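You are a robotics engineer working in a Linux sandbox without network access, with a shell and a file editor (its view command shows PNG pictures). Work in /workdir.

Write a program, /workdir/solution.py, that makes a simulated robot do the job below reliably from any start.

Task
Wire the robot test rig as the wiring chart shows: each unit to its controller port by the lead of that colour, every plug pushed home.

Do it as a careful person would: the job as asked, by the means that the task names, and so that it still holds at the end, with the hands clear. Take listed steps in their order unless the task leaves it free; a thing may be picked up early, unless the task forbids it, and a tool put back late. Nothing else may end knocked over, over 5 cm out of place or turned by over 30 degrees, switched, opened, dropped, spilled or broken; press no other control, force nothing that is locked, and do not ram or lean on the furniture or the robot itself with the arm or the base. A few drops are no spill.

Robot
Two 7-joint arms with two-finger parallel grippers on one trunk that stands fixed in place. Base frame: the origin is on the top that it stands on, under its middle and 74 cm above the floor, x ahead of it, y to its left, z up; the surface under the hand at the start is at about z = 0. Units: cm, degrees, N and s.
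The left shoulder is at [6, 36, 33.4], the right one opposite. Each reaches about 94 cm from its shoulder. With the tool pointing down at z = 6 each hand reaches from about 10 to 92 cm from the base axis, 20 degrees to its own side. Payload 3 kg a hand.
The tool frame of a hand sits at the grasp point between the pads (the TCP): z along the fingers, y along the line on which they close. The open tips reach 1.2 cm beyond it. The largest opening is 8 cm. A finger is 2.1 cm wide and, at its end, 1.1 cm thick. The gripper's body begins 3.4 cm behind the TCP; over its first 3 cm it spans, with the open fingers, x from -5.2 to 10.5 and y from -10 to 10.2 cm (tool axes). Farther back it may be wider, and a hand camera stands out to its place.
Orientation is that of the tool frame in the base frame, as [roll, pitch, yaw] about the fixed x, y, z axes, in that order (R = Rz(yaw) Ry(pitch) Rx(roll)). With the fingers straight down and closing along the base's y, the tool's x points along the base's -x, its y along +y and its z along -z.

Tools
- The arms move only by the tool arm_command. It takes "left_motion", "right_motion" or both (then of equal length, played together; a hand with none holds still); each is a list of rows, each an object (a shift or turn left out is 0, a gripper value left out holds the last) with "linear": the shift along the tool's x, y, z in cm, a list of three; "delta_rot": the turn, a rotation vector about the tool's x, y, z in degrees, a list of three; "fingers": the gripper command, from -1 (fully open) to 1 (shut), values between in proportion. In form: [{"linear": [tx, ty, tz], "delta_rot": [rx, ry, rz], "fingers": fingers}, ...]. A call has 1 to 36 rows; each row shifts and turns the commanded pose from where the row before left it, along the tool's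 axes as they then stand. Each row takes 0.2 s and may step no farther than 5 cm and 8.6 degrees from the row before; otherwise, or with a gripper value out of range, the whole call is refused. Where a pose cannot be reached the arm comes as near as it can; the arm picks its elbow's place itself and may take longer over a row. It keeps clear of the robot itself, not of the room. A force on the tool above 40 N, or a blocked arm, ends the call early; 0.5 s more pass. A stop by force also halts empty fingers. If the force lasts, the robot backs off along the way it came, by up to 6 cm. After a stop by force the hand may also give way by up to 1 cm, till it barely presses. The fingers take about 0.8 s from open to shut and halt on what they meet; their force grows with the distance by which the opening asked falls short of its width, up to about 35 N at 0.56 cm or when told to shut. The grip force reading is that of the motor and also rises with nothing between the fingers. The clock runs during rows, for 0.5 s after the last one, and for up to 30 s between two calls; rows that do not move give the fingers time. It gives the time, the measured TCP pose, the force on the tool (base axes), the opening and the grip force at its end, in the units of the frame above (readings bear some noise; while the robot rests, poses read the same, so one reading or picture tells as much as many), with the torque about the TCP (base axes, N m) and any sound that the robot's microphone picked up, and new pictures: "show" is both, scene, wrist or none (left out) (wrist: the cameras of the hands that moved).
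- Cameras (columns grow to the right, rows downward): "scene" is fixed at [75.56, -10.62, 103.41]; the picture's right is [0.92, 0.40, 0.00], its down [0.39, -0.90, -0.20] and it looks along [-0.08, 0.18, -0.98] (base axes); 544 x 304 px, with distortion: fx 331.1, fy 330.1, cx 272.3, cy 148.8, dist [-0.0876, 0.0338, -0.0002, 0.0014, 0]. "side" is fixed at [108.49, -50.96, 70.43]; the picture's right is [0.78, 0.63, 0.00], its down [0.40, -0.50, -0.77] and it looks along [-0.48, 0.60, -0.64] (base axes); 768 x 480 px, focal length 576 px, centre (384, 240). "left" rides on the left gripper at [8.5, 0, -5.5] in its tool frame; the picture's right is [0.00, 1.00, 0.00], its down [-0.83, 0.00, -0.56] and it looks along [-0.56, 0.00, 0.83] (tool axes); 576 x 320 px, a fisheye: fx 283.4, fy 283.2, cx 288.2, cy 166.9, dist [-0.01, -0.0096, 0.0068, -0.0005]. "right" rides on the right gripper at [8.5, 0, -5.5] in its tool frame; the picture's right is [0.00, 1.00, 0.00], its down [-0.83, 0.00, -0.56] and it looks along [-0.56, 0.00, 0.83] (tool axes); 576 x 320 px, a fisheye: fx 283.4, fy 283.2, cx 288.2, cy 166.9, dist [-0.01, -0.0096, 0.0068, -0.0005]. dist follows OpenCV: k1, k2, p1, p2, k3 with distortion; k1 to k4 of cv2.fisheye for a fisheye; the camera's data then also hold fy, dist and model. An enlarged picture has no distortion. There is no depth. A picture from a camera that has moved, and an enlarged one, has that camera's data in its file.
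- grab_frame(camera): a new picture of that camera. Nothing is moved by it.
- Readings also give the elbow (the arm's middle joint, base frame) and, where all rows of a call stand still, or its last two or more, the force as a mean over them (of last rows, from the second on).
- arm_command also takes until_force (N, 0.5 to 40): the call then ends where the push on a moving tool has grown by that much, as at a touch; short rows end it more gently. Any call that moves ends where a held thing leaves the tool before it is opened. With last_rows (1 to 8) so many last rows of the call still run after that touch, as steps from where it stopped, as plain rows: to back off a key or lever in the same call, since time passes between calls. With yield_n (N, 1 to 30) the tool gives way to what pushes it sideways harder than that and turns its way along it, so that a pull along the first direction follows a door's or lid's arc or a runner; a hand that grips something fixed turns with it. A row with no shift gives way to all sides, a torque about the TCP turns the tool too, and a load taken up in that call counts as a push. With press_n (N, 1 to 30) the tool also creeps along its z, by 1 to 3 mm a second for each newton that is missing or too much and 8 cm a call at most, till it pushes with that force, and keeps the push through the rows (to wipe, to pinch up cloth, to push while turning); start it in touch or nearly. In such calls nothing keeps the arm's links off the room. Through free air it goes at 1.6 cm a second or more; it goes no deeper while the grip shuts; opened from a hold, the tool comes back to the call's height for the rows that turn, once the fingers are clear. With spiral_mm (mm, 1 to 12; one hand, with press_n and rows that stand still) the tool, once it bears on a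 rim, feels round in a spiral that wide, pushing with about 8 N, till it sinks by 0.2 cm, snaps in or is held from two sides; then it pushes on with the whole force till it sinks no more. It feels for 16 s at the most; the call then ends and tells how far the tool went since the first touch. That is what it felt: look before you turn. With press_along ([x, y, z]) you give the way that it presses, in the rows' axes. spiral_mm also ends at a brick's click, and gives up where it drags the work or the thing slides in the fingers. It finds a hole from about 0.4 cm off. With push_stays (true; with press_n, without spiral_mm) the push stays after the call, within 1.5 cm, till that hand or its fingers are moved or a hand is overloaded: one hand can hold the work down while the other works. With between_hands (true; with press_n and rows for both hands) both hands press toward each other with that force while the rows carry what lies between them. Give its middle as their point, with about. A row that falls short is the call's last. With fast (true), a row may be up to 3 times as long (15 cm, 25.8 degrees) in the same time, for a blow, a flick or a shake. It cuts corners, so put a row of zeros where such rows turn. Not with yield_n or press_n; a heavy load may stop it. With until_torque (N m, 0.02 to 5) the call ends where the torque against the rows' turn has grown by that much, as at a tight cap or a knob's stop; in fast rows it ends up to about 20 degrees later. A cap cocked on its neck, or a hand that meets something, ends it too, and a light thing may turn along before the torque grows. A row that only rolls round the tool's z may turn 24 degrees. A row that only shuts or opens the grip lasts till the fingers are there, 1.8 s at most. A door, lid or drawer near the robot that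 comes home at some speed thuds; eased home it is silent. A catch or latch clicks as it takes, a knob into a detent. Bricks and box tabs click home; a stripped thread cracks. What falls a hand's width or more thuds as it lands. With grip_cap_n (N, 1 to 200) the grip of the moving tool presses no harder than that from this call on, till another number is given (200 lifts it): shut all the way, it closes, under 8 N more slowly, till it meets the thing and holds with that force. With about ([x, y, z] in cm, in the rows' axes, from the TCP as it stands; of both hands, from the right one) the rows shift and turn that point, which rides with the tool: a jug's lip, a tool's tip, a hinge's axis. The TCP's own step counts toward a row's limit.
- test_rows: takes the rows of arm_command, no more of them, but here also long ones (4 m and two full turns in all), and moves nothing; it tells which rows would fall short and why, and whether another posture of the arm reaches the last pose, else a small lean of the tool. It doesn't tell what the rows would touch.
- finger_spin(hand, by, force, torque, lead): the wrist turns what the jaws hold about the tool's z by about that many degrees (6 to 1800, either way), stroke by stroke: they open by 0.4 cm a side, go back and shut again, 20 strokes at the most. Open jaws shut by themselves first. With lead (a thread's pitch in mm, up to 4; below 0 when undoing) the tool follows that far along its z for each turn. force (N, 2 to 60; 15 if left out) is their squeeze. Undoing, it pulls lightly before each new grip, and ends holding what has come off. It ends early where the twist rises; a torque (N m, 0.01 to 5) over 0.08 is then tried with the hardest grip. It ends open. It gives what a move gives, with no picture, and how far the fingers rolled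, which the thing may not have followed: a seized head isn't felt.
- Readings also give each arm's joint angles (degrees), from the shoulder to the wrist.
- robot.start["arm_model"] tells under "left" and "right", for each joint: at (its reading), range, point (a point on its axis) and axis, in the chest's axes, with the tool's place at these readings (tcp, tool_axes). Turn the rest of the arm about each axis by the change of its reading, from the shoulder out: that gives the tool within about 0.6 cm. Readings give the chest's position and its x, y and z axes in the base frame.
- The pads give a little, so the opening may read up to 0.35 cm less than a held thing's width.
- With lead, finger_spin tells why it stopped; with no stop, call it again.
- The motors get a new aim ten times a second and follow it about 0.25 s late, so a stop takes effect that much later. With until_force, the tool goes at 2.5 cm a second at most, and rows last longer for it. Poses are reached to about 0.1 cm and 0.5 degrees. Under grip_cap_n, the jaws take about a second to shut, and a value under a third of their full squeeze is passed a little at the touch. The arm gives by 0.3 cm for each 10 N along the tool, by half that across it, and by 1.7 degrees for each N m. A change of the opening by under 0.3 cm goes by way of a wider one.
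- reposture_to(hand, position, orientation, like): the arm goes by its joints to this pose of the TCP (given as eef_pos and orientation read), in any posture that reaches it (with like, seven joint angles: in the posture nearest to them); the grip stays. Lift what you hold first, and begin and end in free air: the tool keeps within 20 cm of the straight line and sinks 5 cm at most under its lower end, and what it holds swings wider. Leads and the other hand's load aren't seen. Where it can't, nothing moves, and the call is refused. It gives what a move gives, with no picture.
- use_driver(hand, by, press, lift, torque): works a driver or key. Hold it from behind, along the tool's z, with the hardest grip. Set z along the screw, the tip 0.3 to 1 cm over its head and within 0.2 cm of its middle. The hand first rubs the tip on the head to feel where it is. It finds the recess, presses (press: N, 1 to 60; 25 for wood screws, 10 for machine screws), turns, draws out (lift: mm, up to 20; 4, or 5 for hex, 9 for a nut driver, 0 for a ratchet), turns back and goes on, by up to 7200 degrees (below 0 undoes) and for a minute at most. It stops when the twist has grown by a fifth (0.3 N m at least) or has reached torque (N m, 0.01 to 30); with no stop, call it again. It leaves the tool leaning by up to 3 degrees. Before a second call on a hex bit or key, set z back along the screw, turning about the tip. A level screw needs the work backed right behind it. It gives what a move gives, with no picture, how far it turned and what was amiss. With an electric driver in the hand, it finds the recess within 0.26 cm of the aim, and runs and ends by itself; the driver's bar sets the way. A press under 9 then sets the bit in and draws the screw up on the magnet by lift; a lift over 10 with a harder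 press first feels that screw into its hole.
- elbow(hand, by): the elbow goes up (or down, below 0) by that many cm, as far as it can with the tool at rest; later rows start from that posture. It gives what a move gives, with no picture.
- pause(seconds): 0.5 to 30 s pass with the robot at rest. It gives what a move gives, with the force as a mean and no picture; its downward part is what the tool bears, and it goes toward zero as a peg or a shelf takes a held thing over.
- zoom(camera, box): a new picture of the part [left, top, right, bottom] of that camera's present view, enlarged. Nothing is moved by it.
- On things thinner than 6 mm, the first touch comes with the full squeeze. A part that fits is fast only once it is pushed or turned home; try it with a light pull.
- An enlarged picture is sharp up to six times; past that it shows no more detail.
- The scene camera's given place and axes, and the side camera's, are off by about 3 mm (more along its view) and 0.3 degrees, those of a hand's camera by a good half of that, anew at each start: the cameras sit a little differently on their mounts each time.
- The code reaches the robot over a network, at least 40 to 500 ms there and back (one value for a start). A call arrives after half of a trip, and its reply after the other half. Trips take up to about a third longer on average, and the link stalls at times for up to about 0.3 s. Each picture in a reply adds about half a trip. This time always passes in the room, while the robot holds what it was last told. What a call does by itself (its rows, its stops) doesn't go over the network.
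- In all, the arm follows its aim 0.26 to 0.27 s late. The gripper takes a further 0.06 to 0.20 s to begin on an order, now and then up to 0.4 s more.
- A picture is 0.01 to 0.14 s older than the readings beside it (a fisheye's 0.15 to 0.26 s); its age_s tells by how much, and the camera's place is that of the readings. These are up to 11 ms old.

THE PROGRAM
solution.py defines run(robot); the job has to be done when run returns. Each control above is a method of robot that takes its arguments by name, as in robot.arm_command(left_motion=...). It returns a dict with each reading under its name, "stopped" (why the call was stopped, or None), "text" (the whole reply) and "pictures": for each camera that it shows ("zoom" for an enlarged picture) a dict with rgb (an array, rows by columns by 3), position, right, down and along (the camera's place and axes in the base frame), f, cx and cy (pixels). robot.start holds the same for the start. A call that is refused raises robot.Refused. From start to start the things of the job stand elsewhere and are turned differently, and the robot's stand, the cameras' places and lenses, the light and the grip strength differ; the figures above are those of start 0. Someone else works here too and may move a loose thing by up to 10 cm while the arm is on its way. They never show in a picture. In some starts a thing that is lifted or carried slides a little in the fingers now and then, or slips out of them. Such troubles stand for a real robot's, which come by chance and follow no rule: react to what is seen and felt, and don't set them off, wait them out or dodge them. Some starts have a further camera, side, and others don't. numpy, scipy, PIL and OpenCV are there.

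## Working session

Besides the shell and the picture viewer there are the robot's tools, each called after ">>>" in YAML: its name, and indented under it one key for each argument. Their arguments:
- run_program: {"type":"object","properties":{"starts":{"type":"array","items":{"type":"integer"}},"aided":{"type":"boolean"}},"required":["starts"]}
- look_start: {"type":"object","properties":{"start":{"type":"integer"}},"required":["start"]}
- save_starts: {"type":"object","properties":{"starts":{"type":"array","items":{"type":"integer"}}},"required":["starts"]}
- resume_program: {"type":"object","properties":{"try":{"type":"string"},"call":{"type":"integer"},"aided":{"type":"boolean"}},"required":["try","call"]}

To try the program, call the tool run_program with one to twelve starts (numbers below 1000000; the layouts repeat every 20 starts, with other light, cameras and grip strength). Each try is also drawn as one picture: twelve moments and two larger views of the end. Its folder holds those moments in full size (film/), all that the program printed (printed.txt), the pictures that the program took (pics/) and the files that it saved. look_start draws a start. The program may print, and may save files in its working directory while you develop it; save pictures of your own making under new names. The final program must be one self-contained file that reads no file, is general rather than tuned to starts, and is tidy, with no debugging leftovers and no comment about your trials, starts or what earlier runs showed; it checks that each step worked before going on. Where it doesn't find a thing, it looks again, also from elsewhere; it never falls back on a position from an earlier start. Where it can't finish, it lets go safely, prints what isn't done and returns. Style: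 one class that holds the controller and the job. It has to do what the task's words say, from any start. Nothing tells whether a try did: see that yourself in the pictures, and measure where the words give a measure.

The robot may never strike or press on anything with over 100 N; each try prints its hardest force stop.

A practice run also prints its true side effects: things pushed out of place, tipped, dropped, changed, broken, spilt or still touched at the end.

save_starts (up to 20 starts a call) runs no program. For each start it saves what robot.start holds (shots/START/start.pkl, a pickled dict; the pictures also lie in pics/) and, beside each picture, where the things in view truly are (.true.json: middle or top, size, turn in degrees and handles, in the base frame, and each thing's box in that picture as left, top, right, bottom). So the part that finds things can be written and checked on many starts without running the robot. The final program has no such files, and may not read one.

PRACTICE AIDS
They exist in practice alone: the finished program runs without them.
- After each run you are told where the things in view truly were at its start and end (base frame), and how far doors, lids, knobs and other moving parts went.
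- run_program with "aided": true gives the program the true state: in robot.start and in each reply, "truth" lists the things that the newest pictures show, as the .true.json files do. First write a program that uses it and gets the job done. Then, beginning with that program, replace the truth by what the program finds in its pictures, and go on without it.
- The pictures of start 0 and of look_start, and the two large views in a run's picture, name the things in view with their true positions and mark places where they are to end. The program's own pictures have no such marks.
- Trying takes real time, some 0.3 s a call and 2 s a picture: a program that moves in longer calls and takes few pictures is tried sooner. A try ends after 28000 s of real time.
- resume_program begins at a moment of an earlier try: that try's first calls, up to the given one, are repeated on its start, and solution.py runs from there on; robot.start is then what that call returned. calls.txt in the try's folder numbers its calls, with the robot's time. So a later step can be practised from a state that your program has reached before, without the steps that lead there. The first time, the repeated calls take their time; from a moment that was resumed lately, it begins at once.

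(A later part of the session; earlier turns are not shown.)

>>> run_program:
  starts: [129,139,133,122,123,136,137,120,128,125,130,134]

```text
start 129: the program ran to its end; ended at 1694 s after 576 calls; force stops 0; side effects: none; picture: runs/012_start129/film.png
truly, at the start (base frame, cm): red lead middle [61.2, 25.8, 0.3]; red plug middle [50.9, 21.3, 0.7], turned 98.0 degrees; red plug middle [50.0, 27.1, 0.7], turned 98.0 degrees; yellow lead middle [66.9, 3.9, 0.3]; yellow plug middle [58.3, -3.5, 0.7], turned 116.0 degrees; yellow plug middle [55.8, 1.8, 0.7], turned 116.0 degrees; blue lead middle [68.2, 36.0, 0.3]; blue plug middle [58.3, 30.2, 0.7], turned 106.0 degrees; blue plug middle [56.7, 35.8, 0.7], turned 106.0 degrees; white lead middle [63.0, 12.9, 0.3]; white plug middle [51.6, 10.9, 0.7], turned 85.0 degrees; white plug middle [52.1, 16.7, 0.7], turned 85.0 degrees; green lead middle [59.5, 46.9, 0.3]; green plug middle [48.2, 46.8, 0.7], turned 75.0 degrees; green plug middle [49.7, 52.4, 0.7], turned 75.0 degrees; purple lead middle [68.2, -9.0, 0.3]
truly, at the end (base frame, cm): red lead middle [56.8, -2.4, 1.5]; red plug middle [47.3, -13.6, 2.8], turned 90.0 degrees; red plug middle [47.3, 8.5, 2.9], turned 91.0 degrees; yellow lead middle [57.0, 4.9, 1.4]; yellow plug middle [47.3, -5.8, 2.8], turned 91.0 degrees; yellow plug middle [47.4, 15.3, 2.8], turned 90.0 degrees; blue lead middle [57.2, 12.2, 1.5]; blue plug middle [47.1, 2.0, 2.8], turned 90.0 degrees; blue plug middle [47.1, 22.1, 2.8], turned 90.0 degrees; white lead middle [57.1, 21.9, 1.3]; white plug middle [47.1, 11.9, 2.8], turned 90.0 degrees; white plug middle [47.1, 32.0, 2.8], turned 90.0 degrees; green lead middle [56.9, 29.3, 1.8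]; green plug middle [47.3, 18.7, 2.8], turned 90.0 degrees; green plug middle [47.3, 39.8, 2.9], turned 89.0 degrees; purple lead middle [56.9, 36.5, 1.6]
All twelve plugs are home.
plugged 12 maps 32

start 139: the program ran to its end; ended at 1249 s after 428 calls; force stops 0; side effects: none; picture: runs/012_start139/film.png
truly, at the start (base frame, cm): red lead middle [63.6, 26.7, 0.3]; red plug middle [53.2, 22.5, 0.7], turned 98.0 degrees; red plug middle [52.3, 28.2, 0.7], turned 98.0 degrees; yellow lead middle [71.8, -2.8, 0.3]; yellow plug middle [60.5, -2.1, 0.7], turned 72.0 degrees; yellow plug middle [62.3, 3.4, 0.7], turned 72.0 degrees; blue lead middle [69.9, 33.9, 0.3]; blue plug middle [58.5, 32.2, 0.7], turned 86.0 degrees; blue plug middle [59.2, 37.9, 0.7], turned 83.0 degrees; white lead middle [67.8, 17.5, 0.3]; white plug middle [58.5, 10.6, 0.7], turned 112.0 degrees; white plug middle [56.4, 16.0, 0.7], turned 112.0 degrees; green lead middle [60.6, 41.8, 0.3]; green plug middle [49.1, 43.8, 0.7], turned 57.0 degrees; green plug middle [52.2, 48.7, 0.7], turned 57.0 degrees; purple lead middle [62.6, -11.5, 0.3]
truly, at the end (base frame, cm): red lead middle [56.8, -2.5, 1.5]; red plug middle [47.3, -13.6, 2.8], turned 90.0 degrees; red plug middle [47.4, 8.4, 2.9], turned 89.0 degrees; yellow lead middle [57.0, 4.6, 1.7]; yellow plug middle [47.3, -5.8, 2.8], turned 90.0 degrees; yellow plug middle [47.3, 15.3, 2.8], turned 90.0 degrees; blue lead middle [57.1, 12.2, 1.4]; blue plug middle [47.1, 2.0, 2.8], turned 90.0 degrees; blue plug middle [47.1, 22.1, 2.8], turned 90.0 degrees; white lead middle [57.1, 22.0, 1.3]; white plug middle [47.1, 11.9, 2.8], turned 91.0 degrees; white plug middle [47.1, 32.0, 2.8],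 turned 90.0 degrees; green lead middle [56.9, 29.7, 1.5]; green plug middle [47.3, 18.7, 2.8], turned 90.0 degrees; green plug middle [47.3, 39.8, 2.8], turned 90.0 degrees; purple lead middle [56.9, 36.6, 1.6]
All twelve plugs are home.
plugged 12 maps 24

start 133: the program ran to its end; ended at 1764 s after 641 calls; force stops 0; side effects: none; picture: runs/012_start133/film.png
truly, at the start (base frame, cm): red lead middle [68.6, 7.7, 0.3]; red plug middle [57.5, 5.5, 0.7], turned 87.0 degrees; red plug middle [57.8, 11.3, 0.7], turned 86.0 degrees; yellow lead middle [63.9, -19.0, 0.3]; yellow plug middle [52.7, -20.6, 0.7], turned 83.0 degrees; yellow plug middle [53.4, -14.9, 0.7], turned 83.0 degrees; blue lead middle [58.9, 3.7, 0.3]; blue plug middle [48.2, 7.9, 0.7], turned 54.0 degrees; blue plug middle [51.6, 12.6, 0.7], turned 54.0 degrees; white lead middle [60.7, -5.6, 0.3]; white plug middle [49.2, -5.5, 0.7], turned 75.0 degrees; white plug middle [50.7, 0.1, 0.7], turned 75.0 degrees; green lead middle [64.6, 26.6, 0.3]; green plug middle [53.4, 25.2, 0.7], turned 82.0 degrees; green plug middle [54.2, 30.9, 0.7], turned 82.0 degrees; purple lead middle [63.3, -32.5, 0.3]
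truly, at the end (base frame, cm): red lead middle [56.7, -17.5, 1.8]; red plug middle [47.3, -28.6, 2.8], turned 91.0 degrees; red plug middle [47.3, -6.5, 2.8], turned -93.0 degrees; yellow lead middle [57.0, -10.3, 1.3]; yellow plug middle [47.4, -20.8, 2.8], turned 91.0 degrees; yellow plug middle [47.3, 0.3, 2.8], turned 89.0 degrees; blue lead middle [57.2, -3.0, 1.6]; blue plug middle [47.1, -13.0, 2.8], turned 90.0 degrees; blue plug middle [47.1, 7.1, 2.8], turned 90.0 degrees; white lead middle [57.1, 7.0, 1.4]; white plug middle [47.1, -3.1, 2.8], turned 91.0 degrees; white plug middle [47.1, 17.0, 2.8], turned 90.0 degrees; green lead middle [57.0, 14.4, 1.3]; green plug middle [47.4, 3.7, 2.9], turned 92.0 degrees; green plug middle [47.3, 24.8, 2.8], turned 89.0 degrees; purple lead middle [56.9, 21.6, 1.7]
All twelve plugs are home.
plugged 12 maps 32

start 122: the program ran to its end; ended at 1135 s after 396 calls; force stops 0; side effects: none; picture: runs/012_start122/film.png
truly, at the start (base frame, cm): red lead middle [67.1, 9.3, 0.4]; red plug middle [57.0, 4.6, 0.6], turned 101.0 degrees; red plug middle [55.7, 10.2, 0.6], turned 98.0 degrees; yellow lead middle [64.2, -21.1, 0.4]; yellow plug middle [53.4, -17.7, 0.7], turned 57.0 degrees; yellow plug middle [56.6, -12.8, 0.6], turned 57.0 degrees; blue lead middle [72.1, 13.5, 0.4]; blue plug middle [60.7, 15.4, 0.7], turned 69.0 degrees; blue plug middle [63.1, 20.7, 0.7], turned 65.0 degrees; white lead middle [67.9, -3.4, 0.3]; white plug middle [56.8, -6.5, 0.7], turned 91.0 degrees; white plug middle [56.7, -0.7, 0.7], turned 91.0 degrees; green lead middle [77.0, 28.5, 0.1]; green plug middle [66.0, 26.4, 0.7], turned 86.0 degrees; green plug middle [66.3, 32.1, 0.7],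 turned 86.0 degrees; purple lead middle [72.7, -25.2, 0.3]
truly, at the end (base frame, cm): red lead middle [56.8, -17.5, 2.1]; red plug middle [47.3, -6.5, 2.9], turned -91.0 degrees; red plug middle [47.3, -28.6, 2.9], turned -90.0 degrees; yellow lead middle [57.0, -10.4, 1.5]; yellow plug middle [47.4, -20.8, 2.9], turned 89.0 degrees; yellow plug middle [47.3, 0.3, 2.8], turned 89.0 degrees; blue lead middle [57.1, -2.7, 1.5]; blue plug middle [47.1, -13.0, 2.8], turned 91.0 degrees; blue plug middle [47.1, 7.1, 2.8], turned 90.0 degrees; white lead middle [57.1, 6.9, 1.3]; white plug middle [47.1, -3.1, 2.8], turned 90.0 degrees; white plug middle [47.1, 17.0, 2.8], turned 90.0 degrees; green lead middle [57.0, 14.3, 1.8]; green plug middle [47.4, 3.7, 2.9], turned 91.0 degrees; green plug middle [47.3, 24.8, 2.9], turned 90.0 degrees; purple lead middle [56.9, 21.2, 1.4]
All twelve plugs are home.
plugged 12 maps 22

start 123: the program ran to its end; ended at 2955 s after 1306 calls; force stops 0; side effects: none; picture: runs/012_start123/film.png
truly, at the start (base frame, cm): red lead middle [64.6, 12.2, 0.3]; red plug middle [53.3, 11.0, 0.7], turned 81.0 degrees; red plug middle [54.2, 16.8, 0.7], turned 81.0 degrees; yellow lead middle [71.0, -12.3, 0.3]; yellow plug middle [59.7, -12.4, 0.7], turned 76.0 degrees; yellow plug middle [61.1, -6.8, 0.7], turned 76.0 degrees; blue lead middle [70.5, 28.0, 0.4]; blue plug middle [59.7, 22.4, 0.7], turned 106.0 degrees; blue plug middle [60.1, 27.2, 0.7], turned 117.0 degrees; white lead middle [60.6, 0.3, 0.3]; white plug middle [52.5, -7.9, 0.7], turned 121.0 degrees; white plug middle [49.5, -2.9, 0.7], turned 121.0 degrees; green lead middle [64.4, 34.6, 0.4]; green plug middle [53.6, 34.0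, 0.6], turned 76.0 degrees; green plug middle [54.0, 39.7, 0.7], turned 77.0 degrees; purple lead middle [68.0, -24.9, 0.3]
truly, at the end (base frame, cm): red lead middle [56.6, -12.3, 1.8]; red plug middle [47.4, -23.6, 2.8], turned 91.0 degrees; red plug middle [47.4, -1.5, 2.9], turned 84.0 degrees; yellow lead middle [57.1, -5.0, 1.4]; yellow plug middle [47.3, -15.8, 2.8], turned 91.0 degrees; yellow plug middle [47.4, 5.3, 2.7], turned 89.0 degrees; blue lead middle [57.1, 1.7, 1.5]; blue plug middle [47.1, -8.0, 2.8], turned 90.0 degrees; blue plug middle [47.1, 12.1, 2.8], turned 89.0 degrees; white lead middle [65.7, 24.0, 0.6]; white plug middle [55.8, 24.5, 0.7], turned 77.0 degrees; white plug middle [54.0, 22.2, 0.7], turned 116.0 degrees; green lead middle [57.0, 19.4, 1.7]; green plug middle [47.3, 8.7, 2.8], turned 91.0 degrees; green plug middle [47.3, 29.8, 2.8], turned 89.0 degrees; purple lead middle [56.8, 26.8, 2.2]
Not done: the purple lead's plug in port 6, the white lead's plug in port 2, the white lead's plug in line sensor
plugged 9 maps 70

start 136: the program ran to its end; ended at 1104 s after 426 calls; force stops 0; side effects: none; picture: runs/012_start136/film.png
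truly, at the start (base frame, cm): red lead middle [65.2, 15.2, 0.6]; red plug middle [56.9, 21.4, 0.8], turned -117.0 degrees; red plug middle [57.5, 23.1, 0.6], turned -144.0 degrees; yellow lead middle [61.2, -1.1, 0.3]; yellow plug middle [51.8, -7.4, 0.7], turned 109.0 degrees; yellow plug middle [49.9, -2.0, 0.7], turned 109.0 degrees; blue lead middle [63.6, 31.9, 0.3]; blue plug middle [53.4, 27.8, 0.7], turned 105.0 degrees; blue plug middle [51.9, 33.4, 0.7], turned 105.0 degrees; white lead middle [63.9, 9.2, 0.3]; white plug middle [54.1, 3.1, 0.7], turned 109.0 degrees; white plug middle [52.9, 7.5, 0.7], turned 115.0 degrees; green lead middle [75.3, 35.6, 0.2]; green plug middle [64.1, 37.5, 0.7], turned 66.0 degrees; green plug middle [66.5, 42.8, 0.7], turned 66.0 degrees; purple lead middle [70.9, -18.3, 0.3]
truly, at the end (base frame, cm): red lead middle [56.8, -7.6, 1.8]; red plug middle [47.3, 3.5, 2.8], turned -90.0 degrees; red plug middle [47.3, -18.6, 2.8], turned -89.0 degrees; yellow lead middle [57.0, -0.4, 1.4]; yellow plug middle [47.4, -10.8, 2.8], turned 90.0 degrees; yellow plug middle [47.3, 10.3, 2.8], turned 90.0 degrees; blue lead middle [57.1, 6.5, 1.4]; blue plug middle [47.1, -3.0, 2.8], turned 90.0 degrees; blue plug middle [47.1, 17.1, 2.8], turned 90.0 degrees; white lead middle [57.1, 16.9, 1.5]; white plug middle [47.1, 6.9, 2.8], turned 91.0 degrees; white plug middle [47.1, 27.0, 2.8], turned 90.0 degrees; green lead middle [57.0, 24.2, 1.6]; green plug middle [47.3, 13.7, 2.8], turned 90.0 degrees; green plug middle [47.3, 34.8, 2.8], turned 90.0 degrees; purple lead middle [56.8, 31.4, 1.3]
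All twelve plugs are home.
plugged 12 maps 24

start 137: the program ran to its end; ended at 1067 s after 401 calls; force stops 0; side effects: none; picture: runs/012_start137/film.png
truly, at the start (base frame, cm): red lead middle [65.3, 1.3, 0.4]; red plug middle [54.9, 0.3, 0.7], turned 77.0 degrees; red plug middle [54.2, 6.4, 0.7], turned 76.0 degrees; yellow lead middle [61.7, -17.3, 0.3]; yellow plug middle [53.0, -24.6, 0.7], turned 115.0 degrees; yellow plug middle [50.5, -19.4, 0.7], turned 115.0 degrees; blue lead middle [73.3, 4.4, 0.4]; blue plug middle [62.0, 3.0, 0.7], turned 83.0 degrees; blue plug middle [62.6, 8.8, 0.7], turned 81.0 degrees; white lead middle [63.3, -5.8, 0.4]; white plug middle [53.6, -12.9, 0.7], turned 117.0 degrees; white plug middle [52.4, -7.0, 0.7], turned 115.0 degrees; green lead middle [61.5, 23.1, 0.3]; green plug middle [50.3, 24.0, 0.7], turned 71.0 degrees; green plug middle [52.2, 29.4, 0.7], turned 71.0 degrees; purple lead middle [68.4, -37.2, 0.3]
truly, at the end (base frame, cm): red lead middle [56.8, -22.6, 1.6]; red plug middle [47.3, -33.6, 2.8], turned 90.0 degrees; red plug middle [47.3, -11.5, 2.8], turned 90.0 degrees; yellow lead middle [57.0, -15.3, 1.3]; yellow plug middle [47.3, -25.8, 2.8], turned 90.0 degrees; yellow plug middle [47.3, -4.7, 2.8], turned 89.0 degrees; blue lead middle [57.1, -8.0, 1.6]; blue plug middle [47.1, -18.0, 2.8], turned 90.0 degrees; blue plug middle [47.1, 2.1, 2.8], turned 89.0 degrees; white lead middle [57.1, 1.9, 1.5]; white plug middle [47.1, -8.1, 2.8], turned 90.0 degrees; white plug middle [47.1, 12.0, 2.8], turned 90.0 degrees; green lead middle [57.0, 9.3, 1.3]; green plug middle [47.3, -1.3, 2.8], turned 91.0 degrees; green plug middle [47.3, 19.8, 2.8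], turned 90.0 degrees; purple lead middle [56.9, 16.5, 1.4]
All twelve plugs are home.
plugged 12 maps 21

start 120: the program ran to its end; ended at 1252 s after 479 calls; force stops 0; side effects: none; picture: runs/012_start120/film.png
truly, at the start (base frame, cm): red lead middle [68.6, 10.0, 0.3]; red plug middle [58.3, 6.7, 0.7], turned 94.0 degrees; red plug middle [57.1, 12.6, 0.7], turned 87.0 degrees; yellow lead middle [64.8, -23.8, 0.3]; yellow plug middle [54.2, -19.5, 0.7], turned 58.0 degrees; yellow plug middle [57.8, -15.2, 0.7], turned 53.0 degrees; blue lead middle [61.0, 13.4, 0.4]; blue plug middle [52.5, 5.8, 0.6], turned 114.0 degrees; blue plug middle [48.6, 13.8, 0.6], turned 97.0 degrees; white lead middle [66.4, -7.0, 0.3]; white plug middle [55.1, -4.9, 0.7], turned 65.0 degrees; white plug middle [57.6, 0.4, 0.7], turned 65.0 degrees; green lead middle [67.6, 34.4, 0.3]; green plug middle [57.5, 29.6, 0.7], turned 101.0 degrees; green plug middle [56.4, 35.3, 0.7], turned 101.0 degrees; purple lead middle [65.1, -29.5, 0.4]
truly, at the end (base frame, cm): red lead middle [56.8, -17.5, 1.5]; red plug middle [47.3, -28.6, 2.8], turned 90.0 degrees; red plug middle [47.3, -6.5, 2.8], turned 89.0 degrees; yellow lead middle [57.0, -10.2, 1.5]; yellow plug middle [47.3, -20.8, 2.8], turned 90.0 degrees; yellow plug middle [47.3, 0.3, 2.8], turned 90.0 degrees; blue lead middle [57.1, -3.0, 1.9]; blue plug middle [47.1, 7.1, 2.8], turned -91.0 degrees; blue plug middle [47.1, -13.0, 2.8], turned -90.0 degrees; white lead middle [57.2, 6.5, 1.3]; white plug middle [47.3, -3.1, 2.8], turned 90.0 degrees; white plug middle [47.2, 17.0, 2.8], turned 89.0 degrees; green lead middle [57.0, 14.3, 1.4]; green plug middle [47.3, 3.7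, 2.8], turned 91.0 degrees; green plug middle [47.3, 24.8, 2.8], turned 90.0 degrees; purple lead middle [56.9, 21.6, 1.5]
All twelve plugs are home.
plugged 12 maps 27

start 128: the program ran to its end; ended at 1114 s after 404 calls; force stops 0; side effects: none; picture: runs/012_start128/film.png
truly, at the start (base frame, cm): red lead middle [60.9, -2.5, 0.3]; red plug middle [49.6, -2.3, 0.7], turned 74.0 degrees; red plug middle [51.2, 3.3, 0.7], turned 74.0 degrees; yellow lead middle [59.2, -22.5, 0.3]; yellow plug middle [47.5, -24.7, 0.7], turned 90.0 degrees; yellow plug middle [49.1, -19.1, 0.7], turned 90.0 degrees; blue lead middle [56.6, 7.9, 0.3]; blue plug middle [45.1, 7.6, 0.7], turned 77.0 degrees; blue plug middle [46.5, 13.3, 0.7], turned 77.0 degrees; white lead middle [64.8, -13.8, 0.3]; white plug middle [54.6, -14.9, 0.7], turned 75.0 degrees; white plug middle [53.3, -9.1, 0.7], turned 74.0 degrees; green lead middle [54.4, 17.2, 0.3]; green plug middle [43.4, 20.1, 0.7], turned 61.0 degrees; green plug middle [46.3, 25.1, 0.7], turned 61.0 degrees; purple lead middle [63.2, -33.1, 0.5]
truly, at the end (base frame, cm): red lead middle [51.9, -22.6, 1.7]; red plug middle [42.4, -33.6, 2.8], turned 90.0 degrees; red plug middle [42.3, -11.5, 2.8], turned 89.0 degrees; yellow lead middle [52.0, -15.4, 1.3]; yellow plug middle [42.3, -25.8, 2.8], turned 90.0 degrees; yellow plug middle [42.3, -4.7, 2.8], turned 89.0 degrees; blue lead middle [52.1, -8.1, 1.6]; blue plug middle [42.1, -18.0, 2.8], turned 90.0 degrees; blue plug middle [42.1, 2.1, 2.8], turned 89.0 degrees; white lead middle [52.2, 2.0, 1.6]; white plug middle [42.1, -8.1, 2.8], turned 90.0 degrees; white plug middle [42.1, 12.0, 2.8], turned 90.0 degrees; green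 lead middle [52.0, 9.1, 1.4]; green plug middle [42.3, -1.3, 2.8], turned 90.0 degrees; green plug middle [42.4, 19.8, 2.8], turned 89.0 degrees; purple lead middle [51.8, 16.6, 1.9]
All twelve plugs are home.
plugged 12 maps 22

start 125: the program ran to its end; ended at 1258 s after 463 calls; force stops 0; side effects: none; picture: runs/012_start125/film.png
truly, at the start (base frame, cm): red lead middle [60.4, -3.4, 0.5]; red plug middle [49.7, 0.0, 0.7], turned 58.0 degrees; red plug middle [52.9, 5.1, 0.7], turned 54.0 degrees; yellow lead middle [56.5, -22.6, 0.3]; yellow plug middle [45.7, -26.0, 0.7], turned 93.0 degrees; yellow plug middle [45.4, -20.2, 0.7], turned 93.0 degrees; blue lead middle [54.6, 7.7, 0.5]; blue plug middle [43.8, 6.0, 0.7], turned 91.0 degrees; blue plug middle [43.7, 11.8, 0.7], turned 91.0 degrees; white lead middle [57.1, -2.7, 0.4]; white plug middle [49.6, -11.5, 0.6], turned 125.0 degrees; white plug middle [46.4, -6.7, 0.6], turned 125.0 degrees; green lead middle [58.8, 20.8, 0.3]; green plug middle [48.2, 24.8, 0.7], turned 54.0 degrees; green plug middle [51.6, 29.5, 0.7], turned 54.0 degrees; purple lead middle [64.9, -35.6, 0.3]
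truly, at the end (base frame, cm): red lead middle [51.9, -22.6, 1.8]; red plug middle [42.3, -33.6, 2.8], turned 90.0 degrees; red plug middle [42.3, -11.5, 2.9], turned 89.0 degrees; yellow lead middle [52.0, -15.6, 1.4]; yellow plug middle [42.4, -25.8, 2.8], turned 91.0 degrees; yellow plug middle [42.3, -4.7, 2.8], turned 89.0 degrees; blue lead middle [52.1, -8.7, 1.5]; blue plug middle [42.1, -18.0, 2.8], turned 90.0 degrees; blue plug middle [42.1, 2.1, 2.8], turned 89.0 degrees; white lead middle [52.2, 2.1, 1.7]; white plug middle [42.1, -8.1, 2.8], turned 91.0 degrees; white plug middle [42.1, 12.0, 2.8], turned 90.0 degrees; green lead middle [52.0, 8.8, 1.3]; green plug middle [42.4, -1.3, 2.8], turned 90.0 degrees; green plug middle [42.3, 19.8, 2.8], turned 88.0 degrees; purple lead middle [51.8, 16.6, 1.4]
All twelve plugs are home.
plugged 12 maps 26

start 130: the program ran to its end; ended at 1917 s after 754 calls; force stops 0; side effects: none; picture: runs/012_start130/film.png
truly, at the start (base frame, cm): red lead middle [64.0, 24.8, 0.3]; red plug middle [53.0, 22.1, 0.7], turned 89.0 degrees; red plug middle [53.1, 27.9, 0.7], turned 89.0 degrees; yellow lead middle [62.3, 4.1, 0.3]; yellow plug middle [52.0, -0.6, 0.7], turned 100.0 degrees; yellow plug middle [51.0, 5.1, 0.7], turned 100.0 degrees; blue lead middle [63.3, 33.3, 0.3]; blue plug middle [51.8, 33.4, 0.7], turned 75.0 degrees; blue plug middle [53.3, 39.0, 0.7], turned 75.0 degrees; white lead middle [56.9, 15.9, 0.3]; white plug middle [46.8, 10.4, 0.7], turned 103.0 degrees; white plug middle [45.4, 16.1, 0.7], turned 103.0 degrees; green lead middle [56.2, 39.2, 0.4]; green plug middle [45.0, 40.4, 0.7], turned 69.0 degrees; green plug middle [47.0, 45.9, 0.7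], turned 69.0 degrees; purple lead middle [65.0, -7.8, 0.3]
truly, at the end (base frame, cm): red lead middle [50.9, -2.5, 2.3]; red plug middle [42.3, 8.5, 2.8], turned -83.0 degrees; red plug middle [42.4, -13.6, 2.9], turned -77.0 degrees; yellow lead middle [52.0, 4.6, 1.3]; yellow plug middle [42.4, -5.8, 2.7], turned 92.0 degrees; yellow plug middle [42.3, 15.3, 2.8], turned 89.0 degrees; blue lead middle [52.2, 12.2, 1.7]; blue plug middle [42.1, 2.0, 2.8], turned 91.0 degrees; blue plug middle [42.1, 22.1, 2.8], turned 90.0 degrees; white lead middle [52.1, 21.9, 1.4]; white plug middle [42.1, 11.9, 2.8], turned 90.0 degrees; white plug middle [42.1, 32.0, 2.8], turned 89.0 degrees; green lead middle [52.0, 29.1, 1.4]; green plug middle [42.3, 18.7, 2.8], turned 91.0 degrees; green plug middle [42.4, 39.8, 2.8], turned 90.0 degrees; purple lead middle [51.8, 36.6, 1.5]
All twelve plugs are home.
plugged 12 maps 47

start 134: the program ran to its end; ended at 977 s after 372 calls; force stops 0; side effects: none; picture: runs/012_start134/film.png
truly, at the start (base frame, cm): red lead middle [70.2, 7.3, 0.3]; red plug middle [60.0, 2.3, 0.7], turned 101.0 degrees; red plug middle [58.9, 8.0, 0.7], turned 101.0 degrees; yellow lead middle [66.6, -14.6, 0.4]; yellow plug middle [55.4, -16.9, 0.7], turned 91.0 degrees; yellow plug middle [56.0, -12.1, 0.6], turned 91.0 degrees; blue lead middle [62.0, 12.8, 0.3]; blue plug middle [50.7, 9.6, 0.7], turned 84.0 degrees; blue plug middle [51.2, 15.4, 0.7], turned 85.0 degrees; white lead middle [66.4, -8.1, 0.4]; white plug middle [55.5, -7.5, 0.6], turned 71.0 degrees; white plug middle [56.2, -2.0, 0.6], turned 70.0 degrees; green lead middle [59.8, 27.4, 0.3]; green plug middle [48.6, 26.1, 0.7],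 turned 82.0 degrees; green plug middle [49.5, 31.8, 0.7], turned 82.0 degrees; purple lead middle [62.1, -20.9, 0.4]
truly, at the end (base frame, cm): red lead middle [56.8, -17.7, 1.6]; red plug middle [47.3, -28.6, 2.8], turned 90.0 degrees; red plug middle [47.4, -6.5, 2.9], turned 88.0 degrees; yellow lead middle [57.0, -10.3, 1.5]; yellow plug middle [47.3, -20.8, 2.8], turned 90.0 degrees; yellow plug middle [47.3, 0.3, 2.8], turned 89.0 degrees; blue lead middle [57.1, -2.4, 1.4]; blue plug middle [47.1, -13.0, 2.8], turned 91.0 degrees; blue plug middle [47.1, 7.1, 2.8], turned 90.0 degrees; white lead middle [57.1, 7.0, 1.3]; white plug middle [47.1, -3.1, 2.8], turned 90.0 degrees; white plug middle [47.1, 17.0, 2.8], turned 90.0 degrees; green lead middle [57.0, 14.3, 1.5]; green plug middle [47.3, 3.7, 2.8], turned 91.0 degrees; green plug middle [47.3, 24.8, 2.8], turned 90.0 degrees; purple lead middle [56.9, 21.6, 1.5]
All twelve plugs are home.
plugged 12 maps 21
```

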